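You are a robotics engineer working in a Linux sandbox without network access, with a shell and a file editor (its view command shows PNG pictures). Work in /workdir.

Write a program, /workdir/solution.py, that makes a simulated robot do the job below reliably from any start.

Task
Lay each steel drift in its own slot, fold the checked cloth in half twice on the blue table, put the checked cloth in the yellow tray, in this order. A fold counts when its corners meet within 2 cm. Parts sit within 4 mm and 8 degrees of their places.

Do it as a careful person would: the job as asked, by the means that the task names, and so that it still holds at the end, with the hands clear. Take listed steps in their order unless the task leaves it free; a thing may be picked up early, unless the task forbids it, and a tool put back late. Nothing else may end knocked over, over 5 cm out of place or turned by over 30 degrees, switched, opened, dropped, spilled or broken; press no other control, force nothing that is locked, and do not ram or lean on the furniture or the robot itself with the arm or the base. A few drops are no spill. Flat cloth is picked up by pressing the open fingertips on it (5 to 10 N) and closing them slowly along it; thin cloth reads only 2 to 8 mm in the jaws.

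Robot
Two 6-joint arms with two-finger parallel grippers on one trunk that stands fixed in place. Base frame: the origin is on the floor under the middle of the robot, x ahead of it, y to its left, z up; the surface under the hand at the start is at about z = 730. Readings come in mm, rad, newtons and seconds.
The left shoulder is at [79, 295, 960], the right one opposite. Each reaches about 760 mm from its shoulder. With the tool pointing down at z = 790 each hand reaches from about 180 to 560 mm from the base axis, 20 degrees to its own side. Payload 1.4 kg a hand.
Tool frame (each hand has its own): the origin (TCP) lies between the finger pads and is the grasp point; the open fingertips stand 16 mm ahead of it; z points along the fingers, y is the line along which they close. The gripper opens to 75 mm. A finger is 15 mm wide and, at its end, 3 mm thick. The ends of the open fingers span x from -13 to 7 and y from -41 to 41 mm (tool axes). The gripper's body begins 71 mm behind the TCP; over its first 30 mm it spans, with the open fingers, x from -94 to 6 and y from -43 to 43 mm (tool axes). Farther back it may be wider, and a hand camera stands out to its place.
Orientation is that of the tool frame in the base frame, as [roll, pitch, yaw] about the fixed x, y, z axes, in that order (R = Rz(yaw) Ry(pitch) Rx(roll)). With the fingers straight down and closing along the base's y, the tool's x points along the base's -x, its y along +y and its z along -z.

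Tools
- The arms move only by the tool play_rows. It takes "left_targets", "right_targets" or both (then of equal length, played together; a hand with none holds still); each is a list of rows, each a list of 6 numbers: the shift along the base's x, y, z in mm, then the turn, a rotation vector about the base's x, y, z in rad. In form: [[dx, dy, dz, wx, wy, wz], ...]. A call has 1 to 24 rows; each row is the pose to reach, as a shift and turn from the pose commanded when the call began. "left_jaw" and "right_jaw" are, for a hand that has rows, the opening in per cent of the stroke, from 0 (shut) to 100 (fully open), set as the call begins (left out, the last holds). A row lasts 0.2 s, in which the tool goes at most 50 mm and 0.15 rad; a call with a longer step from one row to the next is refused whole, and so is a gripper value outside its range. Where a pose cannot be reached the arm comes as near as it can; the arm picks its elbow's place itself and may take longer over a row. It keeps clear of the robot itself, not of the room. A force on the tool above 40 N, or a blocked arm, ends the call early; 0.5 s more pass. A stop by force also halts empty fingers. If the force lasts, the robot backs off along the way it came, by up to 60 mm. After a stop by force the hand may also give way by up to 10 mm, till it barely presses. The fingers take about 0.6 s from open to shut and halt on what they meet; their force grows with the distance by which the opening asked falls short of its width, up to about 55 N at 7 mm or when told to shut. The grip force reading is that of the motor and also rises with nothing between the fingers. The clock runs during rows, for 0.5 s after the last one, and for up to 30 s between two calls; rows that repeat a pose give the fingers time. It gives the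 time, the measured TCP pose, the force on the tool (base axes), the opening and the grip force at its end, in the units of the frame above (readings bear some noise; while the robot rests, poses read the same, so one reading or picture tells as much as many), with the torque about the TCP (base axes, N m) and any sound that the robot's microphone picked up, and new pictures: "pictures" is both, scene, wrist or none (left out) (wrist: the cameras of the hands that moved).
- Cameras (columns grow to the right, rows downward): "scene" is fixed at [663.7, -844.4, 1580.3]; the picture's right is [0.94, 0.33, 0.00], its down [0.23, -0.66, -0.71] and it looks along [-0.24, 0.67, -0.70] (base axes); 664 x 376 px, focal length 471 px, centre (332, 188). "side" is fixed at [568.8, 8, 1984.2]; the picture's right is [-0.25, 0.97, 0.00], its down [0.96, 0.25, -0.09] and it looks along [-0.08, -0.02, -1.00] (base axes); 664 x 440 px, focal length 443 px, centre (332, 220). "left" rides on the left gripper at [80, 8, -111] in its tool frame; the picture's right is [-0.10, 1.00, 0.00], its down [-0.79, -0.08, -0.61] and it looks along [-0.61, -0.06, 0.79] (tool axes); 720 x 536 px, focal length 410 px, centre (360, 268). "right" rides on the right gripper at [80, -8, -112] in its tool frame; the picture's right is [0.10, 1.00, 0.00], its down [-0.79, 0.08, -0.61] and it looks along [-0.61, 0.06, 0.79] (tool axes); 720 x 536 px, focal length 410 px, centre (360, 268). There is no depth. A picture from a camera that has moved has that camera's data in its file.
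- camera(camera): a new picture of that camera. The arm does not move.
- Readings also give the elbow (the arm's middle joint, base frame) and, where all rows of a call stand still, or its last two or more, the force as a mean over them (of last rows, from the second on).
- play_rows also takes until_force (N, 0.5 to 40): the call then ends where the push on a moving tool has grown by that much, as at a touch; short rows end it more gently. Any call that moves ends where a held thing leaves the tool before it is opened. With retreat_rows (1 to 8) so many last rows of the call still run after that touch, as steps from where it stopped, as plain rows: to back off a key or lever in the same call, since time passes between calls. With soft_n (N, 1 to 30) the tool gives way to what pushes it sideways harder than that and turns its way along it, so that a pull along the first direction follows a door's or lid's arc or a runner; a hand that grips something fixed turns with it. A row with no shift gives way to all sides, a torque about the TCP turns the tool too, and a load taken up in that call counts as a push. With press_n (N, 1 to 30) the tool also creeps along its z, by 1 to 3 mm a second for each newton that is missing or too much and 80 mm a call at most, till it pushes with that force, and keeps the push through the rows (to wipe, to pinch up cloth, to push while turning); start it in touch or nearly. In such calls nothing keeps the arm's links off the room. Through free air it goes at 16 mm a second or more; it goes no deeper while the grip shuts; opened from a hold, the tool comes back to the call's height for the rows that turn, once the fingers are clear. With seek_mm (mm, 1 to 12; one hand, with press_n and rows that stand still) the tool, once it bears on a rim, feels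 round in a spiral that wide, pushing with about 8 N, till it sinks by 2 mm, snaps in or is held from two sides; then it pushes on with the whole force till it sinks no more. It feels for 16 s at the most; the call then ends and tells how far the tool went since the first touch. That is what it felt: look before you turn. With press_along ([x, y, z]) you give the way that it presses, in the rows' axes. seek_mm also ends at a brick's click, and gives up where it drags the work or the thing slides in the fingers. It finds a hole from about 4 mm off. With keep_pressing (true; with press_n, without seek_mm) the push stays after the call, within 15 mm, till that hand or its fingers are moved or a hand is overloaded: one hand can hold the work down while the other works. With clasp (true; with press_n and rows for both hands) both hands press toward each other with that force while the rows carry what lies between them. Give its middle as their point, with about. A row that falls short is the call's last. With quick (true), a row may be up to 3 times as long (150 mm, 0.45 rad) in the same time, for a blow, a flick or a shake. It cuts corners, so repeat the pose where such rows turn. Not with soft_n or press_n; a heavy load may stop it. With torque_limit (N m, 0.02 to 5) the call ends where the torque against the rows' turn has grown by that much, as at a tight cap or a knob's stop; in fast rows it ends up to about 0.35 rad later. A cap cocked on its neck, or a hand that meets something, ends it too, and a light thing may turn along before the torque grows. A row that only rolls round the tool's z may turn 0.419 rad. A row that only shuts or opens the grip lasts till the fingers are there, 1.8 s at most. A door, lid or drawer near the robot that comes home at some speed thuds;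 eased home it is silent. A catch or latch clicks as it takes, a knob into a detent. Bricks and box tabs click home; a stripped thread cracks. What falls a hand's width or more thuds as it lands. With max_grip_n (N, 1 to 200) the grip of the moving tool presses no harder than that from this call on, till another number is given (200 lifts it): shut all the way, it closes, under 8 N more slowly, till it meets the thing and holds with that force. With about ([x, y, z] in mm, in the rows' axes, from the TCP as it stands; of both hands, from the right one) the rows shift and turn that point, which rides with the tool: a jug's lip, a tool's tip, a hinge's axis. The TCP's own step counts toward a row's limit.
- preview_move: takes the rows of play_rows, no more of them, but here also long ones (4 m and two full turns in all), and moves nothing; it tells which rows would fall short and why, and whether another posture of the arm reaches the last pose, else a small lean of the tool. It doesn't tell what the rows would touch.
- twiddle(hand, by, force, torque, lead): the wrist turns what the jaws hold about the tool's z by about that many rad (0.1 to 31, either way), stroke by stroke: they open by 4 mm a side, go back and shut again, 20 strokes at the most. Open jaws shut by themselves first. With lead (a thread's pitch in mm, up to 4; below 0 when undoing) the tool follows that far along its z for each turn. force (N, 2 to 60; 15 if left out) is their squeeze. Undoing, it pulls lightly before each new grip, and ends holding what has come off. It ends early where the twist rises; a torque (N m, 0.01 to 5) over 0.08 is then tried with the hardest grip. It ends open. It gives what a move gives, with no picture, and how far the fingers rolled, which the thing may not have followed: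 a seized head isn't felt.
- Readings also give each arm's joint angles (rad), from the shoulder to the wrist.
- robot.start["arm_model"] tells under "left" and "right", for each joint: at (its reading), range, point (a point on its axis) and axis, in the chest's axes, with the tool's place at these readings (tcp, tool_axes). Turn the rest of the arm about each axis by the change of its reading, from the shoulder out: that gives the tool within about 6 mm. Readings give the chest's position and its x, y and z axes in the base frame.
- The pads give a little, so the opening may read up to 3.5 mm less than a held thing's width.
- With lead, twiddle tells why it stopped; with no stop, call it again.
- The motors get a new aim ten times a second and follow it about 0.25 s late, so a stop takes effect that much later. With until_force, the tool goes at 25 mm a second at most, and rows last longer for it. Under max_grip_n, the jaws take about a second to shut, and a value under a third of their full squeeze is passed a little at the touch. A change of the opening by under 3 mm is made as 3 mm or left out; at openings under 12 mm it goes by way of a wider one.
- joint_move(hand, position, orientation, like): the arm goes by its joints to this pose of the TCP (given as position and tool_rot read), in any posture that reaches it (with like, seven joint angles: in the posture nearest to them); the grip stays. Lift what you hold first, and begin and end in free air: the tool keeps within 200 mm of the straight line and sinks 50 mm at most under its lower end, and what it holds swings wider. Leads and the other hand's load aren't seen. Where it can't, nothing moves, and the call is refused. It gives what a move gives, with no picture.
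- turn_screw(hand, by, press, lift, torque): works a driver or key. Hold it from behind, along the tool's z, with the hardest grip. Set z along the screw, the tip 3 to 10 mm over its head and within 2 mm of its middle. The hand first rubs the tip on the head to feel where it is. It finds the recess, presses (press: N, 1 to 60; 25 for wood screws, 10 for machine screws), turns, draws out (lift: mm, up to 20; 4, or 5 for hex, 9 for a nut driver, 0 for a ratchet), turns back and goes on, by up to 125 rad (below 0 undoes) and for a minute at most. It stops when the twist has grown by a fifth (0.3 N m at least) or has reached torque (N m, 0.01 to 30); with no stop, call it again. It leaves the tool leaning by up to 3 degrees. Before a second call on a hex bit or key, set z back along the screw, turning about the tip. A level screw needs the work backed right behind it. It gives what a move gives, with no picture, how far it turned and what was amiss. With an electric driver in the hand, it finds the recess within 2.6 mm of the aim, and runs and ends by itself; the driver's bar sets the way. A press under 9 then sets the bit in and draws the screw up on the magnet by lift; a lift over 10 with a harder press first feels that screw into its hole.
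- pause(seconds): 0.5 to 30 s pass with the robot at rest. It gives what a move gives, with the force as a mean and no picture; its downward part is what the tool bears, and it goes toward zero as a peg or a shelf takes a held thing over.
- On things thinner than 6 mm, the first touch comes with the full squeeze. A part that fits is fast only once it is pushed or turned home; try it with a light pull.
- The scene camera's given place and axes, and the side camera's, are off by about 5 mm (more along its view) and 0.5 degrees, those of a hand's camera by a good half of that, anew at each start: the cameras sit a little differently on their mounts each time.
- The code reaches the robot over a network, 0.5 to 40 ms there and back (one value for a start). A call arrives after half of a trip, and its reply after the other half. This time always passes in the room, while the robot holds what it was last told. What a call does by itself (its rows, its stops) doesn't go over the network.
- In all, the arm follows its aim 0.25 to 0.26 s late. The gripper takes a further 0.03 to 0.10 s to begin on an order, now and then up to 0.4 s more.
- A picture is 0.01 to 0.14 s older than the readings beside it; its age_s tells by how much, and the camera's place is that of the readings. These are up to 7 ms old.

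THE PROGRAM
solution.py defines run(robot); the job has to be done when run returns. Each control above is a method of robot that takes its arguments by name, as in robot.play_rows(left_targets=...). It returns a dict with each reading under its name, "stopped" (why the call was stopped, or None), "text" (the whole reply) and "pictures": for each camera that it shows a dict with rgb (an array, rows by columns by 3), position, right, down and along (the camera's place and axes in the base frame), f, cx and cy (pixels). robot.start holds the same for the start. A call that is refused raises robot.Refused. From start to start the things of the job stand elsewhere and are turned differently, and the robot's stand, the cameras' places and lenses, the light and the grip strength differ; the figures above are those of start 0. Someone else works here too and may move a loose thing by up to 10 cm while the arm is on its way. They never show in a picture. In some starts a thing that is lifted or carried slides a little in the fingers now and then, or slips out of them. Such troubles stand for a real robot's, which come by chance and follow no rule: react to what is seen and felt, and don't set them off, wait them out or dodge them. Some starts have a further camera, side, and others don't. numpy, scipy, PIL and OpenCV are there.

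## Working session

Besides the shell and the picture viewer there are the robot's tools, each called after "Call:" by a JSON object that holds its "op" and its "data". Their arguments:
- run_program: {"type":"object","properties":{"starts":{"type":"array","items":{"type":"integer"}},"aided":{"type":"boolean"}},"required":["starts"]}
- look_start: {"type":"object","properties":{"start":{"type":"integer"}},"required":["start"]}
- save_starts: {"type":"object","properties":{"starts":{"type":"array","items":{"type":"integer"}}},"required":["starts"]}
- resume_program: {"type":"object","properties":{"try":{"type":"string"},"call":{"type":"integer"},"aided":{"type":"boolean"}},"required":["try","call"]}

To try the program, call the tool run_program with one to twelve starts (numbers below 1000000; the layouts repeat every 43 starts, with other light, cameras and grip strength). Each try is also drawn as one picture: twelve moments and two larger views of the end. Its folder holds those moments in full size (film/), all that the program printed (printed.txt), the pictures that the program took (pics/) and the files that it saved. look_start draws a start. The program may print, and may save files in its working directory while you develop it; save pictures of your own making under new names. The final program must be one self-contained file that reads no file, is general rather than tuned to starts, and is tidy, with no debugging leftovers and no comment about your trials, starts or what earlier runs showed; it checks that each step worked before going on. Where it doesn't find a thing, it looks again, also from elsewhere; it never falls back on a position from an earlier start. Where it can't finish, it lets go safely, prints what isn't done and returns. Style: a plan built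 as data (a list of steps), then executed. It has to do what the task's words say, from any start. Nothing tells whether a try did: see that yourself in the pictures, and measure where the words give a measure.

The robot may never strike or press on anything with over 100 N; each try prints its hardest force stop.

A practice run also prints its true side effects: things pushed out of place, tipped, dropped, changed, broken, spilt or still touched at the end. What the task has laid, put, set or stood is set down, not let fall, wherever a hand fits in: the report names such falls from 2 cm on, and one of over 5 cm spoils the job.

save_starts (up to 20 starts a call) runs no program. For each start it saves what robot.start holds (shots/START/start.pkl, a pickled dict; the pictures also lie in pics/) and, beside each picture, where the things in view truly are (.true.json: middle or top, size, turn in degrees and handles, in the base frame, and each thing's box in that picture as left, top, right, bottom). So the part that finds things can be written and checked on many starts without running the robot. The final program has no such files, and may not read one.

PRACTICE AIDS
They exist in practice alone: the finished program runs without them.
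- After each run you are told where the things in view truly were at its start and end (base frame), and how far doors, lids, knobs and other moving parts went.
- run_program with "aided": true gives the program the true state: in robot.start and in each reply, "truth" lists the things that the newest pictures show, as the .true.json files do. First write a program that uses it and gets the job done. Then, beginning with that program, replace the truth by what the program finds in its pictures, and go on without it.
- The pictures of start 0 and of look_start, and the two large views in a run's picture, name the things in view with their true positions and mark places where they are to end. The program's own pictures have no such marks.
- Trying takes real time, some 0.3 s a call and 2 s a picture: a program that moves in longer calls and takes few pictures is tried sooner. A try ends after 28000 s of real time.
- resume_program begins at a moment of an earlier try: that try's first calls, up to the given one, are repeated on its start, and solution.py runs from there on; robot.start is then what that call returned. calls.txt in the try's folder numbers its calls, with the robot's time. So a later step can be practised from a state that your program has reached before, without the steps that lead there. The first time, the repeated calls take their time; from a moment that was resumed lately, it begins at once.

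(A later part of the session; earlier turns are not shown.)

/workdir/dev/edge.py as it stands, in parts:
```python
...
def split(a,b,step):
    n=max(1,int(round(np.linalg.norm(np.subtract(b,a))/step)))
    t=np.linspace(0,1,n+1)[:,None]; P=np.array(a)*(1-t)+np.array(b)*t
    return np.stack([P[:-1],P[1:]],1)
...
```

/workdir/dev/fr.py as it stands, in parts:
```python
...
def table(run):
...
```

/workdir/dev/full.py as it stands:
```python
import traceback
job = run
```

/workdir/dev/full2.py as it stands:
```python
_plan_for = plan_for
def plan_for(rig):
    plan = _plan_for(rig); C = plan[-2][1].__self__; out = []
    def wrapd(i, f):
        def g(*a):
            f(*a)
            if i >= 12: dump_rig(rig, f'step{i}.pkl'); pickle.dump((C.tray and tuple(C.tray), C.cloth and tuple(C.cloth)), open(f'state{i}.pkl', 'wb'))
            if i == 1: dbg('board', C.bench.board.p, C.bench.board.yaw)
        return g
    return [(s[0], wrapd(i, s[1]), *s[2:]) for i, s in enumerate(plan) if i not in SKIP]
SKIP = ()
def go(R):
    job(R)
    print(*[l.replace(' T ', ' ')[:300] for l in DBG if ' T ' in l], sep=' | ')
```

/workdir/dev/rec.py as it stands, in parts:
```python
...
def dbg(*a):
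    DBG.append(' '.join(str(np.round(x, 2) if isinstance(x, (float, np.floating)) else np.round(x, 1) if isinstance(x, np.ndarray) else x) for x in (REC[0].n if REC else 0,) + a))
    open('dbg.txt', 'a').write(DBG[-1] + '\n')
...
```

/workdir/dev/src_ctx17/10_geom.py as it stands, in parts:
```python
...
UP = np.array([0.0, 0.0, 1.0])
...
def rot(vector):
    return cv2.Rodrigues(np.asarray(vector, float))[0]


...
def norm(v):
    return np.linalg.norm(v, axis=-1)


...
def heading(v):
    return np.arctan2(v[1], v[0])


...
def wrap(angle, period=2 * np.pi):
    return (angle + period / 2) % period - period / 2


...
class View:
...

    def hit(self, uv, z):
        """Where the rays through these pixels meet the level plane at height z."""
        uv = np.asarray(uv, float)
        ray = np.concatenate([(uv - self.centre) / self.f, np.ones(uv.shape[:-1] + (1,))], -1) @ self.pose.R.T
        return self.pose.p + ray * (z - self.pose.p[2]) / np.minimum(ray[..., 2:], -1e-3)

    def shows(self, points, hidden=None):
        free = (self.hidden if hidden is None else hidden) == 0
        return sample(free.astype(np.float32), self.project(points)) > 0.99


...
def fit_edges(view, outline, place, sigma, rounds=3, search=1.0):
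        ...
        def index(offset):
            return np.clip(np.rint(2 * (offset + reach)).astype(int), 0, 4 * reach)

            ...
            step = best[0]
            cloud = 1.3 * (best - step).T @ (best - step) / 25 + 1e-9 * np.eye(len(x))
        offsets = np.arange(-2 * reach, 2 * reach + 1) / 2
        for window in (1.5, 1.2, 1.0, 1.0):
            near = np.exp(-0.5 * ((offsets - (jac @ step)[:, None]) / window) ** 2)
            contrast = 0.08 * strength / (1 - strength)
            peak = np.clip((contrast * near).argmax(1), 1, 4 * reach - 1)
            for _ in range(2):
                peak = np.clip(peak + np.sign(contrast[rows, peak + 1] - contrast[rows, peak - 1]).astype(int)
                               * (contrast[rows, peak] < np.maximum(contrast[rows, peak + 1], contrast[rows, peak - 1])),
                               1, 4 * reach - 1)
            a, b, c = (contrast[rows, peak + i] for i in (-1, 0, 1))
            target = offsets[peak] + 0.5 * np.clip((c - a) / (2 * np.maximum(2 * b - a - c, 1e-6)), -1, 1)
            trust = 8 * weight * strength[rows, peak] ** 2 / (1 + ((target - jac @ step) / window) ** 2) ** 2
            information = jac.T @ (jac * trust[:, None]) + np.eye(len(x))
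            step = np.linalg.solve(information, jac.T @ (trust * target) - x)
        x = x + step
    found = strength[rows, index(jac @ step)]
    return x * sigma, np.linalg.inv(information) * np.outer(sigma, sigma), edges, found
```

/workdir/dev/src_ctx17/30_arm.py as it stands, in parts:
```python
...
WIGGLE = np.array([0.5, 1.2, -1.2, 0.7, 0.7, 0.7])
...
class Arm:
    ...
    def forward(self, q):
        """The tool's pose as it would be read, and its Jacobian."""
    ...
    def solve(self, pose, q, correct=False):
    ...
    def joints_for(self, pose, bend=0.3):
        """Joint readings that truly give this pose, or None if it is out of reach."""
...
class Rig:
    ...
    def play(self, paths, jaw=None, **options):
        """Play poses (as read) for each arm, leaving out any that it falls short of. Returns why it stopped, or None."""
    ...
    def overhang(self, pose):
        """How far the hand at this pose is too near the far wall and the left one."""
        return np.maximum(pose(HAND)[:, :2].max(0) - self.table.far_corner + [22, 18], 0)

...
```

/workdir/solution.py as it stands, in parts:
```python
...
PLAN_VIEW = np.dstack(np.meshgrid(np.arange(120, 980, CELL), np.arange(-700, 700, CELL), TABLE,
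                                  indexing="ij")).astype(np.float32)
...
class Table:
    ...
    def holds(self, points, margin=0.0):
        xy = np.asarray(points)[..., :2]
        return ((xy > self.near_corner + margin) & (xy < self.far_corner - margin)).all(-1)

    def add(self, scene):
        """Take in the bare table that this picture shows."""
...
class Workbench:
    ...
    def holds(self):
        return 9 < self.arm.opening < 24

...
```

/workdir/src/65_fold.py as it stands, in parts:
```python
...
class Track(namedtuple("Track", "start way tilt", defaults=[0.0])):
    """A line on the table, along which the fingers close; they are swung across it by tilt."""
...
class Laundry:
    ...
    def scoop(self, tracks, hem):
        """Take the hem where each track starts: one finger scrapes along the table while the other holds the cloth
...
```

```bash
cd /workdir && cp -r src dev/src_ctx18 && head -20 src/10_geom.py && grep -n -A3 'found = Track(np.mean' src/65_fold.py && awk 'length>120 {print FILENAME": "FNR": "length}' solution.py | wc -l && awk 'length>125 {print FNR": "$0}' solution.py; cat > dev/unused.py <<'E'
import ast,re,collections
s=open('solution.py').read()
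t=ast.parse(s)
names=collections.Counter(re.findall(r'[A-Za-z_]\w*',s))
for n in ast.walk(t):
    if isinstance(n,(ast.FunctionDef,ast.ClassDef)) and names[n.name]<2: print('unused def',n.name)
for n in t.body:
    if isinstance(n,ast.Assign):
        for x in ast.walk(n.targets[0]):
            if isinstance(x,ast.Name) and names[x.id]<2: print('unused const',x.id)
    if isinstance(n,(ast.Import,ast.ImportFrom)):
        for a in n.names:
            if names[a.asname or a.name]<2: print('unused import',a.name)
for f in ast.walk(t):
    if isinstance(f,ast.FunctionDef):
        st=collections.Counter(); ld=set()
        for x in ast.walk(f):
            if isinstance(x,ast.Name):
                if isinstance(x.ctx,ast.Store): st[x.id]+=1
                else: ld.add(x.id)
        for k in st:
            if k not in ld and k!='_': print('unused local',f.name,k)
        for a in f.args.args:
            if a.arg not in ld and a.arg!='self': print('unused arg',f.name,a.arg)
attrs=collections.Counter(); loads=set()
for x in ast.walk(t):
    if isinstance(x,ast.Attribute):
        if isinstance(x.ctx,ast.Store): attrs[x.attr]+=1
        else: loads.add(x.attr)
print('attrs never read',[a for a in attrs if a not in loads])
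E
python3 dev/unused.py
```

```text
import copy
import itertools
import re
from collections import namedtuple

import cv2
import numpy as np
from scipy.ndimage import gaussian_filter1d
from scipy.optimize import least_squares
from scipy.spatial.transform import Rotation

TABLE = 730.0
UP = np.array([0.0, 0.0, 1.0])


class Trouble(Exception):
    """A step cannot be finished."""


# ---------------------------------------------------------------- geometry
129:        found = Track(np.mean(ends, 0), heading(ends[0] - ends[1]) + np.pi / 2, far.tilt)
130-        dbg('bottom', (found.start - far.start) @ rot(UP * far.way)[:2, :2] * -1, found.way - far.way, norm(ends[0] - ends[1]))
131-        return found
132-
11
454:         points = [[ahead, across, back] for across in (-38, 38) for ahead, back in ((0, 10), (0, -50), (0, -110), (-66, -66))]
664:             self.play({arm: [arm.forward(arm.solve(arm.aim, arm.q)[0] + way * WIGGLE)[0]] * 2 + [arm.aim] * 3 for arm in arms})
1398:     """The square that fits the yellow in these pictures best, or None. The scene counts least: furniture may hide the tray."""
unused def run
unused def __call__
unused def __mul__
unused def hit
unused import least_squares
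attrs never read []
```

```bash
cd /workdir && awk 'length>120 {print FNR": "$0}' solution.py; grep -n '\.hit(' -r src dev/x*.py | head; cat mkfull.sh
```

```text
221:                                * (contrast[rows, peak] < np.maximum(contrast[rows, peak + 1], contrast[rows, peak - 1])),
454:         points = [[ahead, across, back] for across in (-38, 38) for ahead, back in ((0, 10), (0, -50), (0, -110), (-66, -66))]
545:         """Play poses (as read) for each arm, leaving out any that it falls short of. Returns why it stopped, or None."""
598:                 count = max(count, 4 * norm(steps[:, :3]).max() / pace, 4 * norm(steps[:, 3:]).max() / max(0.13, pace / 380))
622:         return all((self.overhang(pose) <= [0, slack]).all() and arm.joints_for(pose, bend) is not None for pose in poses)
625:         """Poses from start (joints a) to goal that keep the fingers near the straight line and the hand off the walls."""
664:             self.play({arm: [arm.forward(arm.solve(arm.aim, arm.q)[0] + way * WIGGLE)[0]] * 2 + [arm.aim] * 3 for arm in arms})
1398:     """The square that fits the yellow in these pictures best, or None. The scene counts least: furniture may hide the tray."""
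1403:         votes = votes + np.where(yellow, *([0.5, -0.1] if view is scene else [1, -1])) * shown * table.holds(PLAN_VIEW, -20)
1667:         held = self.scoop({arm: near._replace(start=tracks[arm].start + shift) for arm, shift in zip(rig.arms, shifts)}, hem)
1786:         """Take a fold that lies too flat to get under: one finger pins the layers, the other sweeps the fold up to it."""
#!/bin/bash
# development build: final code with its hooks
cd /workdir; cat src/[1-9]*.py dev/full.py dev/rec.py dev/full2.py $1 > solution.py; python3 -m py_compile solution.py
```

```bash
cd /workdir && grep -n 'hit(' dev/full.py dev/rec.py dev/full2.py; grep -n 'least_squares' dev/full.py dev/rec.py dev/full2.py; python3 - <<'E'
import re
def sub(f,a,b):
    s=open(f).read()
    assert s.count(a)==1,(f,a,s.count(a))
    open(f,'w').write(s.replace(a,b))
g='src/10_geom.py'
sub(g,'import copy\n','''"""Lay five steel drifts in their slots, fold the checked cloth twice and put it in the yellow tray.

The arms' readings are some degrees off, so the hand cameras are first located against the stains of the table top,
and each arm learns its errors from that. All places are then kept in the frame of the table. Lengths are in mm.
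"""
import copy
''')
sub(g,'from scipy.optimize import least_squares\n','')
s=open(g).read()
i=s.index('    def hit(self'); j=s.index('    def shows(self')
open(g,'w').write(s[:i]+s[j:])
sub(g,'''                peak = np.clip(peak + np.sign(contrast[rows, peak + 1] - contrast[rows, peak - 1]).astype(int)
                               * (contrast[rows, peak] < np.maximum(contrast[rows, peak + 1], contrast[rows, peak - 1])),
                               1, 4 * reach - 1)
''','''                a, b, c = (contrast[rows, peak + i] for i in (-1, 0, 1))
                peak = np.clip(peak + np.sign(c - a).astype(int) * (b < np.maximum(a, c)), 1, 4 * reach - 1)
''')
a='src/30_arm.py'
sub(a,'''        points = [[ahead, across, back] for across in (-38, 38) for ahead, back in ((0, 10), (0, -50), (0, -110), (-66, -66))]
''','''        points = [[ahead, across, back] for across in (-38, 38)
                  for ahead, back in ((0, 10), (0, -50), (0, -110), (-66, -66))]
''')
sub(a,'Play poses (as read) for each arm, leaving out any that it falls short of. Returns why it stopped, or None.','Play poses (as read) for each arm, but for any that it falls short of. Returns why it stopped, or None.')
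sub(a,'''                count = max(count, 4 * norm(steps[:, :3]).max() / pace, 4 * norm(steps[:, 3:]).max() / max(0.13, pace / 380))
''','''                count = max(count, 4 * norm(steps[:, :3]).max() / pace,
                            4 * norm(steps[:, 3:]).max() / max(0.13, pace / 380))
''')
sub(a,'''        return all((self.overhang(pose) <= [0, slack]).all() and arm.joints_for(pose, bend) is not None for pose in poses)
''','''        return all((self.overhang(pose) <= [0, slack]).all() and arm.joints_for(pose, bend) is not None
                   for pose in poses)
''')
sub(a,'Poses from start (joints a) to goal that keep the fingers near the straight line and the hand off the walls.','Poses from start (joints a) to goal that keep the fingers near the straight line and off the walls.')
sub(a,'''            self.play({arm: [arm.forward(arm.solve(arm.aim, arm.q)[0] + way * WIGGLE)[0]] * 2 + [arm.aim] * 3 for arm in arms})
''','''            self.play({arm: [arm.forward(arm.solve(arm.aim, arm.q)[0] + way * WIGGLE)[0]] * 2 + [arm.aim] * 3
                       for arm in arms})
''')
c='src/60_cloth.py'
sub(c,'The square that fits the yellow in these pictures best, or None. The scene counts least: furniture may hide the tray.','The square that best fits the yellow in these pictures, or None. The scene counts least: it may be blocked.')
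sub(c,'''        votes = votes + np.where(yellow, *([0.5, -0.1] if view is scene else [1, -1])) * shown * table.holds(PLAN_VIEW, -20)
''','''        vote = np.where(yellow, 0.5, -0.1) if view is scene else np.where(yellow, 1, -1)
        votes = votes + vote * shown * table.holds(PLAN_VIEW, -20)
''')
f='src/65_fold.py'
sub(f,'''        found = Track(np.mean(ends, 0), heading(ends[0] - ends[1]) + np.pi / 2, far.tilt)
        dbg('bottom', (found.start - far.start) @ rot(UP * far.way)[:2, :2] * -1, found.way - far.way, norm(ends[0] - ends[1]))
        return found
''','''        dbg('bottom', (np.mean(ends, 0) - far.start) @ rot(UP * far.way)[:2, :2] * -1, wrap(heading(ends[0] - ends[1]) + np.pi / 2 - far.way), norm(ends[0] - ends[1]))
        return Track(np.mean(ends, 0), heading(ends[0] - ends[1]) + np.pi / 2, far.tilt)
''')
sub(f,'''        held = self.scoop({arm: near._replace(start=tracks[arm].start + shift) for arm, shift in zip(rig.arms, shifts)}, hem)
''','''        tracks = {arm: near._replace(start=tracks[arm].start + shift) for arm, shift in zip(rig.arms, shifts)}
        held = self.scoop(tracks, hem)
''')
sub(f,'Take a fold that lies too flat to get under: one finger pins the layers, the other sweeps the fold up to it.','Take a fold too flat to get under: one finger pins the layers, the other sweeps the fold up to it.')
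E
./mkfinal.sh; awk 'length>120 {print FNR": "$0}' solution.py; python3 dev/unused.py; grep -n -B3 -A12 'tracks = {arm: near._replace(start=tracks' src/65_fold.py; python3 dev/lay.py | head -50; cp solution.py dev/final_v2.py; md5sum solution.py
```

```text
unused def run
unused def __call__
unused def __mul__
attrs never read []
261-        if not shifts:
262-            dbg('T no corners')
263-            return None
264:        tracks = {arm: near._replace(start=tracks[arm].start + shift) for arm, shift in zip(rig.arms, shifts)}
265-        held = self.scoop(tracks, hem)
266-        behind = max(self.left_behind(arm, track) for arm, track in held.items())
267-        dbg('T scoop', 'jaws', *[arm.opening for arm in rig.arms], 'behind', behind)
268-        truth('lifted', rig)
269-        if rig.left.opening > 1 and rig.right.opening > hem.full and behind < 0.15:
270-            return held
271-        self.go(held, (0, 30), (-10, 14), pace=12, hold=1)
272-        rig.stay(rig.arms, 5, jaw=hem.span)
273-        self.go(held, (-15, 35), (-10, 90))
274-        truth('fold1', rig)
275-        return None
276-
0 tab [545, -15] cl [494, -94] 8 tr [422, -390] | 1 tab [545, 35] cl [487, -34] 7 tr [429, -353] | 2 tab [595, -15] cl [518, -72] 8 tr [495, -387]
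3 tab [545, 35] cl [437, -30] 9 tr [479, -329] | 4 tab [595, 35] cl [516, -30] 11 tr [560, -338] | 5 tab [545, -15] cl [521, -91] 6 tr [504, -377]
6 tab [545, -15] cl [487, -84] 7 tr [534, -403] | 7 tab [545, 35] cl [450, -38] 3 tr [461, -355] | 8 tab [595, 35] cl [564, -28] 2 tr [587, -342]
9 tab [545, 35] cl [487, -34] 7 tr [568, -346] | 10 tab [595, -15] cl [537, -84] 7 tr [522, -403] | 11 tab [595, 35] cl [548, -40] 8 tr [542, -329]
12 tab [595, -15] cl [603, -86] 4 tr [562, -370] | 13 tab [595, 35] cl [537, -34] 7 tr [587, -355] | 14 tab [495, 35] cl [443, -48] 8 tr [374, -344]
15 tab [595, -65] cl [576, -138] 5 tr [439, -448] | 16 tab [595, 35] cl [506, -25] 10 tr [613, -318] | 17 tab [495, 35] cl [480, -16] 5 tr [390, -348]
18 tab [495, -15] cl [437, -84] 7 tr [510, -387] | 19 tab [495, 35] cl [476, -14] 14 tr [377, -344] | 20 tab [545, 85] cl [487, 15] 7 tr [602, -293]
21 tab [495, 35] cl [437, -34] 7 tr [471, -320] | 22 tab [545, -15] cl [487, -84] 7 tr [464, -406] | 23 tab [545, -65] cl [466, -125] 0 tr [386, -449]
24 tab [545, -15] cl [468, -83] 9 tr [429, -382] | 25 tab [545, -15] cl [494, -92] 8 tr [483, -386] | 26 tab [545, -15] cl [487, -84] 7 tr [488, -407]
27 tab [495, 35] cl [437, -34] 7 tr [396, -344] | 28 tab [545, -15] cl [473, -68] 4 tr [530, -381] | 29 tab [545, -15] cl [470, -66] 6 tr [483, -405]
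30 tab [545, -15] cl [487, -84] 7 tr [502, -407] | 31 tab [545, -15] cl [487, -84] 7 tr [557, -367] | 32 tab [595, -65] cl [487, -137] 7 tr [566, -421]
33 tab [595, 85] cl [588, 33] -1 tr [474, -305] | 34 tab [495, 85] cl [428, 27] 7 tr [400, -293] | 35 tab [545, 85] cl [467, 6] 8 tr [529, -282]
36 tab [595, 35] cl [519, -25] 5 tr [511, -344] | 37 tab [495, 35] cl [404, -37] 8 tr [476, -342] | 38 tab [545, 85] cl [471, 20] 7 tr [444, -292]
39 tab [595, 35] cl [582, -30] 6 tr [592, -336] | 40 tab [595, -15] cl [537, -84] 7 tr [541, -387] | 41 tab [545, -15] cl [487, -84] 7 tr [427, -397]
42 tab [545, 35] cl [467, -45] 7 tr [509, -340] | 23b0da0fa62e2e82053b46a30c176257  solution.py
```

Call:
{"op": "run_program", "data": {"starts": [1060,1061,1062,1063,1066,1067,1068,1070,1071,1073,1074,1032]}}

```text
start 1060: the program ran to its end; ended at 611 s after 329 calls; force stops 0; side effects: none; picture: runs/136_start1060/film.png
truly, at the start (base frame, mm): long drift middle [372.0, 280.0, 738.0], turned -92.0 degrees; medium drift middle [300.0, 247.0, 738.0], turned 84.0 degrees; short drift middle [368.0, 124.0, 738.0], turned -106.0 degrees; stubby drift middle [507.0, 406.0, 738.0], turned -40.0 degrees; tiny drift middle [451.0, 133.0, 738.0], turned -75.0 degrees; checked cloth middle [473.0, -68.0, 731.0], its own corners [[305.0, 78.0, 731.0], [329.0, -237.0, 731.0], [642.0, -214.0, 731.0], [619.0, 101.0, 731.0]], 100% lying open; blue table top [545.0, -15.0, 730.0], turned -90.0 degrees; yellow tray top [530.0, -381.0, 734.0], turned -86.0 degrees
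truly, at the end (base frame, mm): long drift middle [579.0, 336.0, 754.0], turned 0.0 degrees; medium drift middle [579.0, 288.0, 754.0], turned 0.0 degrees; short drift middle [579.0, 240.0, 754.0], turned -1.0 degrees; stubby drift middle [579.0, 193.0, 754.0], turned 0.0 degrees; tiny drift middle [579.0, 144.0, 754.0], turned 0.0 degrees; checked cloth middle [530.0, -385.0, 739.0], its own corners [[603.0, -315.0, 737.0], [605.0, -304.0, 749.0], [606.0, -322.0, 741.0], [602.0, -315.0, 735.0]], 27% lying open; blue table top [545.0, -15.0, 730.0], turned -90.0 degrees; yellow tray top [530.0, -381.0, 734.0], turned -86.0 degrees; yellow tray middle [530.0, -381.0, 745.0], turned -86.0 degrees
The drifts lie in their slots, and the folded cloth lies in the tray.

start 1061: the program ran to its end; ended at 572 s after 312 calls; force stops 0; side effects: none; picture: runs/136_start1061/film.png
truly, at the start (base frame, mm): long drift middle [372.0, 221.0, 738.0], turned -86.0 degrees; medium drift middle [317.0, 189.0, 738.0], turned -100.0 degrees; short drift middle [421.0, 258.0, 738.0], turned -89.0 degrees; stubby drift middle [464.0, 195.0, 738.0], turned 89.0 degrees; tiny drift middle [407.0, 390.0, 738.0], turned 13.0 degrees; checked cloth middle [468.0, -67.0, 731.0], its own corners [[297.0, 75.0, 731.0], [330.0, -240.0, 731.0], [642.0, -208.0, 731.0], [611.0, 106.0, 731.0]], 100% lying open; blue table top [545.0, -15.0, 730.0], turned -90.0 degrees; yellow tray top [483.0, -405.0, 734.0], turned -93.0 degrees
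truly, at the end (base frame, mm): long drift middle [579.0, 335.0, 754.0], turned 0.0 degrees; medium drift middle [579.0, 289.0, 754.0], turned 0.0 degrees; short drift middle [579.0, 240.0, 754.0], turned 0.0 degrees; stubby drift middle [579.0, 193.0, 754.0], turned 0.0 degrees; tiny drift middle [579.0, 144.0, 754.0], turned 0.0 degrees; checked cloth middle [482.0, -406.0, 738.0], its own corners [[560.0, -339.0, 736.0], [560.0, -332.0, 738.0], [560.0, -335.0, 740.0], [562.0, -341.0, 735.0]], 27% lying open; blue table top [545.0, -15.0, 730.0], turned -90.0 degrees; yellow tray top [483.0, -405.0, 734.0], turned -93.0 degrees; yellow tray middle [483.0, -405.0, 745.0], turned -93.0 degrees
truly, parts that move: second tool chest drawer slides from 0 (shut) to 375 (open) mm: 0 at the start, 0 to 0 on the way, 0 at the end; third tool chest drawer slides from 0 (shut) to 375 (open) mm: 0 at the start, 0 to 0 on the way, 0 at the end; top tool chest drawer slides from 0 (shut) to 375 (open) mm: 0 at the start, 0 to 0 on the way, 0 at the end
The drifts lie in their slots, and the folded cloth lies in the tray.

start 1062: the program ran to its end; ended at 468 s after 267 calls; force stops 0; side effects: none; picture: runs/136_start1062/film.png
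truly, at the start (base frame, mm): long drift middle [358.0, 153.0, 738.0], turned -93.0 degrees; medium drift middle [315.0, 174.0, 738.0], turned 94.0 degrees; short drift middle [422.0, 197.0, 738.0], turned -74.0 degrees; stubby drift middle [457.0, 95.0, 738.0], turned -13.0 degrees; tiny drift middle [420.0, 293.0, 738.0], turned 1.0 degrees; checked cloth middle [485.0, -85.0, 731.0], its own corners [[312.0, 53.0, 731.0], [350.0, -260.0, 731.0], [662.0, -223.0, 731.0], [624.0, 91.0, 731.0]], 100% lying open; blue table top [545.0, -15.0, 730.0], turned -90.0 degrees; yellow tray top [502.0, -407.0, 734.0], turned -89.0 degrees; yellow tray middle [502.0, -407.0, 745.0], turned -89.0 degrees
truly, at the end (base frame, mm): long drift middle [579.0, 335.0, 754.0], turned 0.0 degrees; medium drift middle [579.0, 288.0, 754.0], turned -180.0 degrees; short drift middle [579.0, 240.0, 754.0], turned -1.0 degrees; stubby drift middle [579.0, 193.0, 754.0], turned 0.0 degrees; tiny drift middle [579.0, 143.0, 754.0], turned 0.0 degrees; checked cloth middle [506.0, -407.0, 739.0], its own corners [[578.0, -334.0, 736.0], [579.0, -329.0, 742.0], [582.0, -332.0, 742.0], [580.0, -336.0, 735.0]], 26% lying open; blue table top [545.0, -15.0, 730.0], turned -90.0 degrees; yellow tray top [502.0, -407.0, 734.0], turned -89.0 degrees; yellow tray middle [502.0, -407.0, 745.0], turned -89.0 degrees
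truly, parts that move: second tool chest drawer slides from 0 (shut) to 375 (open) mm: 0 at the start, 0 to 0 on the way, 0 at the end; third tool chest drawer slides from 0 (shut) to 375 (open) mm: 0 at the start, 0 to 0 on the way, 0 at the end; top tool chest drawer slides from 0 (shut) to 375 (open) mm: 0 at the start, 0 to 0 on the way, 0 at the end
The drifts lie in their slots, and the folded cloth lies in the tray.

start 1063: the program ran to its end; ended at 500 s after 275 calls; force stops 0; side effects: none; picture: runs/136_start1063/film.png
truly, at the start (base frame, mm): long drift middle [321.0, 123.0, 738.0], turned -163.0 degrees; medium drift middle [323.0, 281.0, 738.0], turned 152.0 degrees; short drift middle [448.0, 374.0, 738.0], turned 105.0 degrees; stubby drift middle [463.0, 241.0, 738.0], turned 63.0 degrees; tiny drift middle [331.0, 201.0, 738.0], turned -14.0 degrees; checked cloth middle [485.0, -85.0, 731.0], its own corners [[312.0, 53.0, 731.0], [350.0, -260.0, 731.0], [662.0, -223.0, 731.0], [624.0, 91.0, 731.0]], 100% lying open; blue table top [545.0, -15.0, 730.0], turned -90.0 degrees; yellow tray top [557.0, -367.0, 734.0], turned -90.0 degrees
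truly, at the end (base frame, mm): long drift middle [579.0, 335.0, 754.0], turned 180.0 degrees; medium drift middle [579.0, 288.0, 754.0], turned -180.0 degrees; short drift middle [579.0, 240.0, 754.0], turned 0.0 degrees; stubby drift middle [579.0, 192.0, 754.0], turned 0.0 degrees; tiny drift middle [579.0, 145.0, 754.0], turned 0.0 degrees; checked cloth middle [565.0, -371.0, 738.0], its own corners [[644.0, -305.0, 736.0], [649.0, -302.0, 742.0], [650.0, -306.0, 743.0], [646.0, -309.0, 735.0]], 27% lying open; blue table top [545.0, -15.0, 730.0], turned -90.0 degrees; yellow tray top [557.0, -367.0, 734.0], turned -90.0 degrees; yellow tray middle [557.0, -367.0, 745.0], turned -90.0 degrees
The drifts lie in their slots, and the folded cloth lies in the tray.

start 1066: the program ran to its end; ended at 476 s after 273 calls; force stops 0; side effects: none; picture: runs/136_start1066/film.png
truly, at the start (base frame, mm): long drift middle [310.0, 330.0, 738.0], turned -90.0 degrees; medium drift middle [240.0, 358.0, 738.0], turned 128.0 degrees; short drift middle [377.0, 260.0, 738.0], turned -87.0 degrees; stubby drift middle [377.0, 490.0, 738.0], turned 54.0 degrees; tiny drift middle [405.0, 380.0, 738.0], turned -31.0 degrees; checked cloth middle [426.0, 27.0, 731.0], its own corners [[253.0, 165.0, 731.0], [291.0, -148.0, 731.0], [602.0, -111.0, 731.0], [566.0, 202.0, 731.0]], 100% lying open; blue table top [495.0, 85.0, 730.0], turned -90.0 degrees; yellow tray top [400.0, -293.0, 734.0], turned -96.0 degrees; yellow tray middle [400.0, -293.0, 745.0], turned -96.0 degrees
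truly, at the end (base frame, mm): long drift middle [529.0, 435.0, 754.0], turned 0.0 degrees; medium drift middle [529.0, 387.0, 754.0], turned 180.0 degrees; short drift middle [529.0, 340.0, 754.0], turned 0.0 degrees; stubby drift middle [529.0, 292.0, 754.0], turned 0.0 degrees; tiny drift middle [529.0, 244.0, 754.0], turned 0.0 degrees; checked cloth middle [406.0, -294.0, 738.0], its own corners [[487.0, -232.0, 736.0], [492.0, -229.0, 740.0], [492.0, -232.0, 741.0], [490.0, -235.0, 735.0]], 27% lying open; blue table top [495.0, 85.0, 730.0], turned -90.0 degrees; yellow tray top [400.0, -293.0, 734.0], turned -96.0 degrees; yellow tray middle [400.0, -293.0, 745.0], turned -96.0 degrees
The drifts lie in their slots, and the folded cloth lies in the tray.

start 1067: the program ran to its end; ended at 607 s after 329 calls; force stops 0; side effects: none; picture: runs/136_start1067/film.png
truly, at the start (base frame, mm): long drift middle [375.0, 453.0, 738.0], turned 81.0 degrees; medium drift middle [308.0, 369.0, 738.0], turned 74.0 degrees; short drift middle [396.0, 264.0, 738.0], turned -86.0 degrees; stubby drift middle [453.0, 482.0, 738.0], turned 109.0 degrees; tiny drift middle [456.0, 323.0, 738.0], turned -109.0 degrees; checked cloth middle [465.0, 6.0, 731.0], its own corners [[289.0, 140.0, 731.0], [334.0, -172.0, 731.0], [645.0, -128.0, 731.0], [601.0, 184.0, 731.0]], 100% lying open; blue table top [545.0, 85.0, 730.0], turned -90.0 degrees; yellow tray top [529.0, -282.0, 734.0], turned -86.0 degrees; yellow tray middle [529.0, -282.0, 745.0], turned -86.0 degrees
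truly, at the end (base frame, mm): long drift middle [579.0, 436.0, 754.0], turned 1.0 degrees; medium drift middle [579.0, 387.0, 754.0], turned 0.0 degrees; short drift middle [579.0, 341.0, 754.0], turned 0.0 degrees; stubby drift middle [579.0, 292.0, 754.0], turned 0.0 degrees; tiny drift middle [579.0, 243.0, 754.0], turned 0.0 degrees; checked cloth middle [519.0, -279.0, 738.0], its own corners [[578.0, -198.0, 736.0], [580.0, -190.0, 739.0], [581.0, -190.0, 741.0], [582.0, -199.0, 735.0]], 27% lying open; blue table top [545.0, 85.0, 730.0], turned -90.0 degrees; yellow tray top [529.0, -282.0, 734.0], turned -86.0 degrees; yellow tray middle [529.0, -282.0, 745.0], turned -86.0 degrees
The drifts lie in their slots, and the folded cloth lies in the tray.

start 1068: the program ran to its end; ended at 581 s after 307 calls; force stops 0; side effects: none; picture: runs/136_start1068/film.png
truly, at the start (base frame, mm): long drift middle [339.0, 366.0, 738.0], turned 113.0 degrees; medium drift middle [412.0, 246.0, 738.0], turned 91.0 degrees; short drift middle [460.0, 277.0, 738.0], turned -95.0 degrees; stubby drift middle [474.0, 406.0, 738.0], turned 9.0 degrees; tiny drift middle [483.0, 153.0, 738.0], turned -107.0 degrees; checked cloth middle [517.0, -25.0, 731.0], its own corners [[348.0, 118.0, 731.0], [377.0, -197.0, 731.0], [690.0, -168.0, 731.0], [662.0, 146.0, 731.0]], 100% lying open; blue table top [595.0, 35.0, 730.0], turned -90.0 degrees; yellow tray top [511.0, -344.0, 734.0], turned -85.0 degrees; yellow tray middle [511.0, -344.0, 745.0], turned -85.0 degrees
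truly, at the end (base frame, mm): long drift middle [629.0, 385.0, 754.0], turned 0.0 degrees; medium drift middle [629.0, 339.0, 754.0], turned 0.0 degrees; short drift middle [629.0, 291.0, 754.0], turned 0.0 degrees; stubby drift middle [629.0, 243.0, 754.0], turned 0.0 degrees; tiny drift middle [629.0, 194.0, 754.0], turned 0.0 degrees; checked cloth middle [515.0, -343.0, 738.0], its own corners [[580.0, -265.0, 736.0], [585.0, -259.0, 740.0], [585.0, -263.0, 741.0], [582.0, -266.0, 735.0]], 26% lying open; blue table top [595.0, 35.0, 730.0], turned -90.0 degrees; yellow tray top [511.0, -344.0, 734.0], turned -85.0 degrees; yellow tray middle [511.0, -344.0, 745.0], turned -85.0 degrees
The drifts lie in their slots, and the folded cloth lies in the tray.

start 1070: the program ran to its end; ended at 561 s after 310 calls; force stops 0; side effects: none; picture: runs/136_start1070/film.png
truly, at the start (base frame, mm): long drift middle [354.0, 254.0, 738.0], turned -88.0 degrees; medium drift middle [426.0, 498.0, 738.0], turned -178.0 degrees; short drift middle [290.0, 276.0, 738.0], turned 89.0 degrees; stubby drift middle [410.0, 327.0, 738.0], turned 91.0 degrees; tiny drift middle [465.0, 287.0, 738.0], turned 38.0 degrees; checked cloth middle [470.0, 20.0, 731.0], its own corners [[296.0, 158.0, 731.0], [335.0, -156.0, 731.0], [647.0, -118.0, 731.0], [609.0, 196.0, 731.0]], 100% lying open; blue table top [545.0, 85.0, 730.0], turned -90.0 degrees; yellow tray top [444.0, -292.0, 734.0], turned -89.0 degrees; yellow tray middle [444.0, -292.0, 745.0], turned -89.0 degrees
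truly, at the end (base frame, mm): long drift middle [579.0, 435.0, 754.0], turned 0.0 degrees; medium drift middle [579.0, 388.0, 754.0], turned -179.0 degrees; short drift middle [579.0, 339.0, 754.0], turned 0.0 degrees; stubby drift middle [579.0, 291.0, 754.0], turned 0.0 degrees; tiny drift middle [579.0, 243.0, 754.0], turned 0.0 degrees; checked cloth middle [440.0, -300.0, 739.0], its own corners [[515.0, -228.0, 737.0], [507.0, -219.0, 742.0], [511.0, -228.0, 741.0], [514.0, -228.0, 735.0]], 27% lying open; blue table top [545.0, 85.0, 730.0], turned -90.0 degrees; yellow tray top [444.0, -292.0, 734.0], turned -89.0 degrees; yellow tray middle [444.0, -292.0, 745.0], turned -89.0 degrees
The drifts lie in their slots, and the folded cloth lies in the tray.

start 1071: the program ran to its end; ended at 724 s after 376 calls; force stops 0; side effects: none; picture: runs/136_start1071/film.png
truly, at the start (base frame, mm): long drift middle [409.0, 303.0, 738.0], turned -87.0 degrees; medium drift middle [454.0, 397.0, 738.0], turned -86.0 degrees; short drift middle [362.0, 357.0, 738.0], turned -83.0 degrees; stubby drift middle [501.0, 365.0, 738.0], turned -80.0 degrees; tiny drift middle [521.0, 165.0, 738.0], turned -79.0 degrees; checked cloth middle [580.0, -30.0, 731.0], its own corners [[409.0, 111.0, 731.0], [442.0, -203.0, 731.0], [755.0, -171.0, 731.0], [722.0, 143.0, 731.0]], 100% lying open; blue table top [595.0, 35.0, 730.0], turned -90.0 degrees; yellow tray top [592.0, -336.0, 734.0], turned -89.0 degrees
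truly, at the end (base frame, mm): long drift middle [631.0, 385.0, 754.0], turned 0.0 degrees; medium drift middle [614.0, 360.0, 754.0], turned 180.0 degrees; short drift middle [629.0, 289.0, 754.0], turned 0.0 degrees; stubby drift middle [629.0, 240.0, 754.0], turned -3.0 degrees; tiny drift middle [629.0, 195.0, 754.0], turned 0.0 degrees; checked cloth middle [580.0, -30.0, 731.0], its own corners [[409.0, 111.0, 731.0], [442.0, -203.0, 731.0], [755.0, -171.0, 731.0], [722.0, 143.0, 731.0]], 100% lying open; blue table top [595.0, 35.0, 730.0], turned -90.0 degrees; yellow tray top [592.0, -336.0, 734.0], turned -89.0 degrees; yellow tray middle [592.0, -336.0, 745.0], turned -89.0 degrees
Could not see the medium drift into its slot: a pose is out of the left arm's reach.
Not done: see the medium drift into its slot; see the short drift into its slot; see the stubby drift into its slot; see the tiny drift into its slot; find the tray; fold the cloth once; fold the cloth again; turn the folded cloth to the tray; put the cloth in the tray; take the hands clear

start 1073: the program ran to its end; ended at 476 s after 264 calls; force stops 0; side effects: none; picture: runs/136_start1073/film.png
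truly, at the start (base frame, mm): long drift middle [339.0, 342.0, 738.0], turned 76.0 degrees; medium drift middle [332.0, 123.0, 738.0], turned 155.0 degrees; short drift middle [420.0, 341.0, 738.0], turned -91.0 degrees; stubby drift middle [458.0, 232.0, 738.0], turned 85.0 degrees; tiny drift middle [454.0, 138.0, 738.0], turned -79.0 degrees; checked cloth middle [485.0, -85.0, 731.0], its own corners [[312.0, 53.0, 731.0], [350.0, -260.0, 731.0], [662.0, -223.0, 731.0], [624.0, 91.0, 731.0]], 100% lying open; blue table top [545.0, -15.0, 730.0], turned -90.0 degrees; yellow tray top [427.0, -397.0, 734.0], turned -91.0 degrees; yellow tray middle [427.0, -397.0, 745.0], turned -91.0 degrees
truly, at the end (base frame, mm): long drift middle [579.0, 335.0, 754.0], turned 0.0 degrees; medium drift middle [579.0, 287.0, 754.0], turned -180.0 degrees; short drift middle [579.0, 240.0, 754.0], turned 0.0 degrees; stubby drift middle [579.0, 191.0, 754.0], turned 0.0 degrees; tiny drift middle [579.0, 145.0, 754.0], turned 0.0 degrees; checked cloth middle [430.0, -395.0, 738.0], its own corners [[501.0, -321.0, 736.0], [504.0, -317.0, 740.0], [504.0, -319.0, 741.0], [504.0, -324.0, 735.0]], 26% lying open; blue table top [545.0, -15.0, 730.0], turned -90.0 degrees; yellow tray top [427.0, -397.0, 734.0], turned -91.0 degrees; yellow tray middle [427.0, -397.0, 745.0], turned -91.0 degrees
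The drifts lie in their slots, and the folded cloth lies in the tray.

start 1074: the program ran to its end; ended at 714 s after 387 calls; force stops 0; side effects: none; picture: runs/136_start1074/film.png
truly, at the start (base frame, mm): long drift middle [368.0, 264.0, 738.0], turned -91.0 degrees; medium drift middle [303.0, 327.0, 738.0], turned -79.0 degrees; short drift middle [444.0, 231.0, 738.0], turned 48.0 degrees; stubby drift middle [446.0, 320.0, 738.0], turned -24.0 degrees; tiny drift middle [434.0, 458.0, 738.0], turned -129.0 degrees; checked cloth middle [465.0, -46.0, 731.0], its own corners [[291.0, 91.0, 731.0], [331.0, -222.0, 731.0], [642.0, -183.0, 731.0], [604.0, 130.0, 731.0]], 100% lying open; blue table top [545.0, 35.0, 730.0], turned -90.0 degrees; yellow tray top [509.0, -340.0, 734.0], turned -95.0 degrees
truly, at the end (base frame, mm): long drift middle [579.0, 386.0, 754.0], turned 0.0 degrees; medium drift middle [579.0, 338.0, 754.0], turned 0.0 degrees; short drift middle [579.0, 290.0, 754.0], turned 0.0 degrees; stubby drift middle [579.0, 243.0, 754.0], turned 0.0 degrees; tiny drift middle [579.0, 195.0, 754.0], turned 179.0 degrees; checked cloth middle [520.0, -306.0, 740.0], its own corners [[599.0, -239.0, 737.0], [594.0, -238.0, 752.0], [599.0, -246.0, 746.0], [603.0, -239.0, 735.0]], 26% lying open; blue table top [545.0, 35.0, 730.0], turned -90.0 degrees; yellow tray top [509.0, -340.0, 734.0], turned -95.0 degrees; yellow tray middle [509.0, -340.0, 745.0], turned -95.0 degrees
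The drifts lie in their slots, and the folded cloth lies in the tray.

start 1032: the program ran to its end; ended at 620 s after 333 calls; force stops 0; side effects: none; picture: runs/136_start1032/film.png
truly, at the start (base frame, mm): long drift middle [384.0, 187.0, 738.0], turned 103.0 degrees; medium drift middle [362.0, 377.0, 738.0], turned -97.0 degrees; short drift middle [303.0, 168.0, 738.0], turned 123.0 degrees; stubby drift middle [432.0, 330.0, 738.0], turned -136.0 degrees; tiny drift middle [458.0, 145.0, 738.0], turned -45.0 degrees; checked cloth middle [493.0, -95.0, 731.0], its own corners [[316.0, 38.0, 731.0], [361.0, -270.0, 731.0], [673.0, -228.0, 731.0], [628.0, 84.0, 731.0]], 100% lying open; blue table top [545.0, -15.0, 730.0], turned -90.0 degrees; yellow tray top [422.0, -390.0, 734.0], turned -96.0 degrees; yellow tray middle [422.0, -390.0, 745.0], turned -96.0 degrees
truly, at the end (base frame, mm): long drift middle [579.0, 336.0, 754.0], turned -180.0 degrees; medium drift middle [579.0, 288.0, 754.0], turned 180.0 degrees; short drift middle [579.0, 241.0, 754.0], turned 180.0 degrees; stubby drift middle [579.0, 192.0, 754.0], turned 180.0 degrees; tiny drift middle [579.0, 145.0, 754.0], turned 0.0 degrees; checked cloth middle [422.0, -399.0, 738.0], its own corners [[502.0, -334.0, 736.0], [508.0, -333.0, 739.0], [509.0, -338.0, 740.0], [505.0, -336.0, 735.0]], 27% lying open; blue table top [545.0, -15.0, 730.0], turned -90.0 degrees; yellow tray top [422.0, -390.0, 734.0], turned -96.0 degrees; yellow tray middle [422.0, -390.0, 745.0], turned -96.0 degrees
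The drifts lie in their slots, and the folded cloth lies in the tray.
```

View /workdir/runs/136_start1071/film.png

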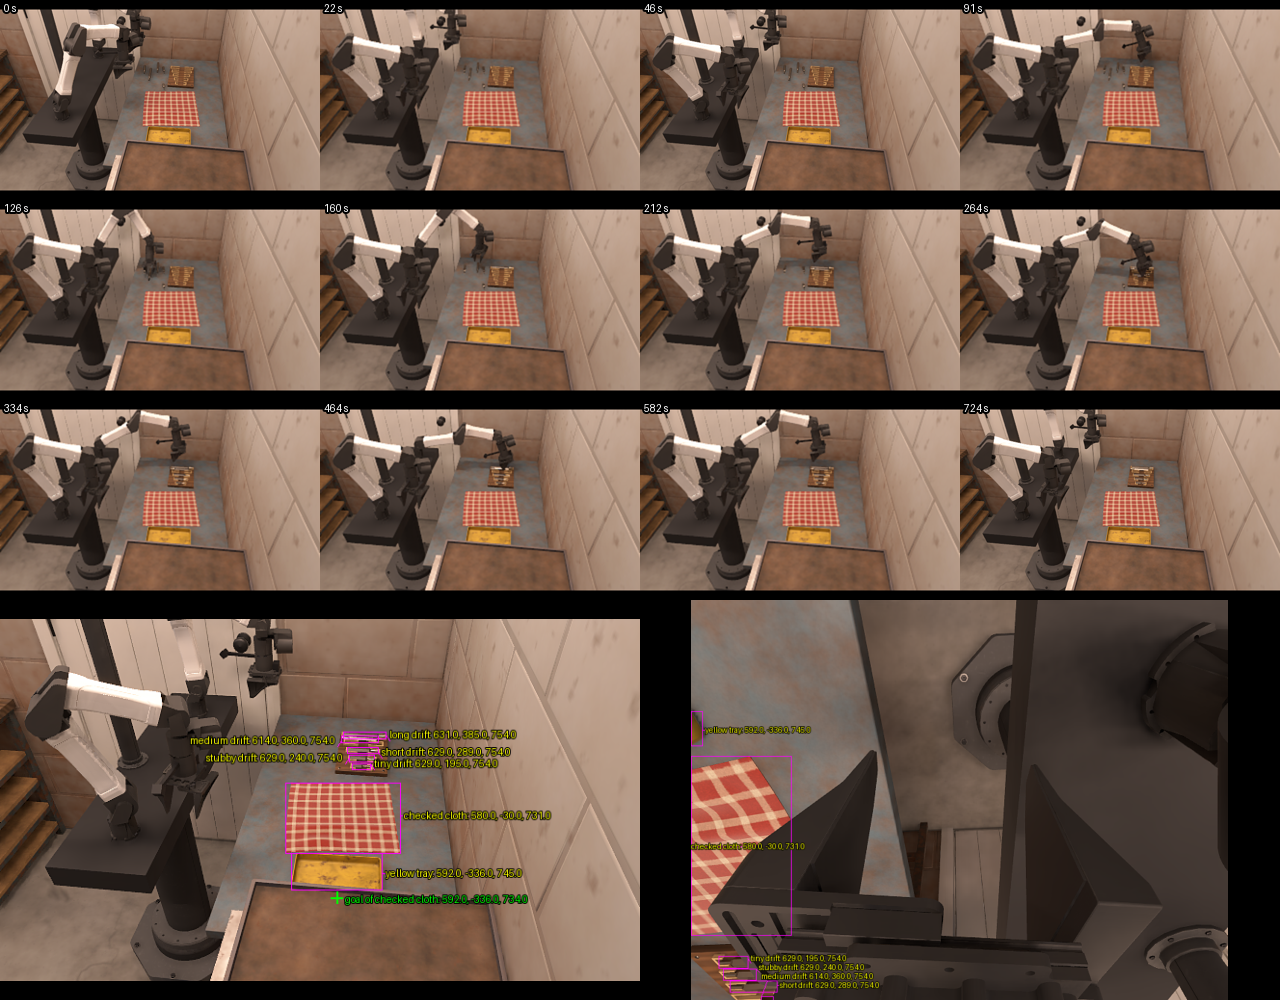

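```bash
cd /workdir; ls runs/136_start1071 runs/136_start1071/pics | head -150 | tr '\n' ' '; echo; cat dev/mm.py; head -c 1500 runs/136_start1071/calls.txt
```

```text
runs/136_start1071: calls.txt film film.png pics printed.txt solution.py  runs/136_start1071/pics: 000_left.json 000_left.png 000_right.json 000_right.png 000_scene.json 000_scene.png 000_side.json 000_side.png 002_scene.json 002_scene.png 004_left.json 004_left.png 006_left.json 006_left.png 009_left.json 009_left.png 012_left.json 012_left.png 014_left.json 014_left.png 018_right.json 018_right.png 021_right.json 021_right.png 023_right.json 023_right.png 026_right.json 026_right.png 030_scene.json 030_scene.png 032_left.json 032_left.png 035_left.json 035_left.png 037_left.json 037_left.png 040_left.json 040_left.png 042_left.json 042_left.png 045_left.json 045_left.png 062_left.json 062_left.png 065_left.json 065_left.png 067_left.json 067_left.png 070_left.json 070_left.png 073_left.json 073_left.png 084_left.json 084_left.png 095_left.json 095_left.png 098_left.json 098_left.png 117_left.json 117_left.png 119_left.json 119_left.png 121_left.json 121_left.png 124_left.json 124_left.png 127_left.json 127_left.png 129_left.json 129_left.png 139_left.json 139_left.png 150_left.json 150_left.png 153_left.json 153_left.png 160_left.json 160_left.png 171_left.json 171_left.png 174_left.json 174_left.png 176_left.json 176_left.png 178_left.json 178_left.png 180_left.json 180_left.png 183_left.json 183_left.png 192_left.json 192_left.png 203_left.json 203_left.png 205_left.json 205_left.png 207_left.json 207_left.png 224_left.json 224_left.png 226_left.json 226_left.png 228_left.json 228_left.png 230_left.json 230_left.png 233_left.json 233_left.png 248_left.json 248_left.png 250_left.json 250_left.png 252_left.json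 252_left.png 254_left.json 254_left.png 256_left.json 256_left.png 266_left.json 266_left.png 268_left.json 268_left.png 270_left.json 270_left.png 272_left.json 272_left.png 274_left.json 274_left.png 277_left.json 277_left.png 279_left.json 279_left.png 292_left.json 292_left.png 294_left.json 294_left.png 296_left.json 296_left.png 298_left.json 298_left.png 300_left.json 
import pickle,sys,cv2,numpy as np,glob
# usage: mm.py ncols run:idx:cam ...   (idx may be negative; zoomed on the cloth)
ims=[]
for a in sys.argv[2:]:
    r,i,c=a.split(':'); d=(glob.glob(f'runs/{r}') or sorted(glob.glob(f'runs/{r}*')))[0]; log=pickle.load(open(d+'/log.pkl','rb')); i=int(i); i=max(j for j in range(i%len(log)+1) if c in log[j][2].get('pictures',{})); o=log[i][2]; p=o['pictures'][c]; r_=p['rgb'][:,:,::-1]
    if c in('scene','side'):
        T=[t for t in o.get('truth') or [] if t['name']=='checked cloth']
        X=np.array(T[0].get('centre',T[0].get('middle')) if T else [450,-60,730.],float); q=X-p['position']; u=p['f']*(q@p['right'])/(q@p['along'])+p['cx']; v=p['f']*(q@p['down'])/(q@p['along'])+p['cy']
        k=2.9; im=cv2.warpAffine(r_,np.array([[k,0,240-k*u],[0,k,160-k*v]]),(480,320),flags=cv2.INTER_CUBIC)
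    else: im=cv2.resize(r_[:480],(480,320),interpolation=cv2.INTER_AREA)
    cv2.putText(im,f'{d[5:]} {i} {c}',(5,18),0,0.6,(0,255,0),2); ims.append(im)
n=int(sys.argv[1])
while len(ims)%n: ims.append(ims[0]*0)
cv2.imwrite('dev/m1.png',np.vstack([np.hstack(ims[i:i+n]) for i in range(0,len(ims),n)]))
1 2.8 s play_rows
2 2.8 s camera
3 5.0 s play_rows
4 5.8 s play_rows
5 7.1 s play_rows
6 7.8 s play_rows
7 10.0 s play_rows
8 10.7 s play_rows
9 14.4 s play_rows
10 15.2 s play_rows
11 17.9 s play_rows
12 18.7 s play_rows
13 21.8 s play_rows
14 24.6 s play_rows
15 25.3 s play_rows
16 27.7 s play_rows
17 28.4 s play_rows
18 30.9 s play_rows
19 31.6 s play_rows
20 35.0 s play_rows
21 35.8 s play_rows
22 39.0 s play_rows
23 46.5 s play_rows
24 46.5 s camera
25 50.8 s play_rows
26 51.5 s play_rows
27 53.6 s play_rows
28 54.4 s play_rows
29 56.4 s play_rows
30 57.2 s play_rows
31 59.3 s play_rows
32 60.1 s play_rows
33 62.3 s play_rows
34 63.0 s play_rows
35 73.7 s play_rows
36 74.5 s play_rows
37 76.3 s play_rows
38 77.2 s play_rows
39 78.2 s play_rows
40 79.5 s play_rows
41 81.0 s play_rows
42 82.6 s play_rows
43 84.1 s play_rows
44 85.7 s play_rows
45 87.2 s play_rows
46 88.1 s play_rows
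47 89.7 s play_rows
48 91.2 s play_rows
49 93.6 s play_rows
50 94.4 s play_rows
51 96.4 s play_rows
52 97.1 s play_rows
53 99.2 s play_rows
54 100.0 s play_rows
55 102.1 s play_rows
56 102.8 s play_rows
57 119.0 s play_rows
58 119.7 s play_rows
59 121.6 s play_rows
60 122.5 s play_rows
61 123.5 s play_rows
62 124.6 s play_rows
63 126.2 s play_rows
64 127.9 s play_rows
65 129.2 s play_rows
66 133.4 s play_rows
67 134.1 s play_rows
68 136.6 s play_rows
69 138.0 s play_rows
70 139.3 s play_rows
71 140.7 s play_rows
72 142.0 s play_rows
73 143.2 s play_rows
74 144.7 s play_rows
75 146.2 s play_rows
```

```bash
cd /workdir && cat > dev/pp.py <<'E'
import sys,cv2,numpy as np,glob,os
# pp.py run cam ncols first last  (pictures of a clean run)
d=glob.glob('runs/'+sys.argv[1])[0]; cam=sys.argv[2]; n=int(sys.argv[3]); a,b=int(sys.argv[4]),int(sys.argv[5])
W=int(sys.argv[6]) if len(sys.argv)>6 else 1600//n
ims=[]
for f in sorted(glob.glob(d+f'/pics/*_{cam}.png')):
    i=int(os.path.basename(f).split('_')[0])
    if a<=i<=b:
        im=cv2.imread(f); im=cv2.resize(im,(W,int(W*im.shape[0]/im.shape[1])),interpolation=cv2.INTER_AREA)
        cv2.putText(im,str(i),(5,18),0,0.6,(0,255,0),2); ims.append(im)
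while len(ims)%n: ims.append(ims[0]*0)
cv2.imwrite('dev/m1.png',np.vstack([np.hstack(ims[i:i+n]) for i in range(0,len(ims),n)]))
E
ls runs/136_start1071/pics/*left.png | sed 's/.*\///; s/_left.png//' | tr '\n' ' '; python3 dev/pp.py 136_start1071 left 5 45 180
```

```text
000 004 006 009 012 014 032 035 037 040 042 045 062 065 067 070 073 084 095 098 117 119 121 124 127 129 139 150 153 160 171 174 176 178 180 183 192 203 205 207 224 226 228 230 233 248 250 252 254 256 266 268 270 272 274 277 279 292 294 296 298 300 303 305 314 317 319 321 323 325 327 329 332 334 336 338 340 342 344 346 349 360 362 364 366 368 370 373 375 377 389 391 393 395 397 399 401 403 406 
```

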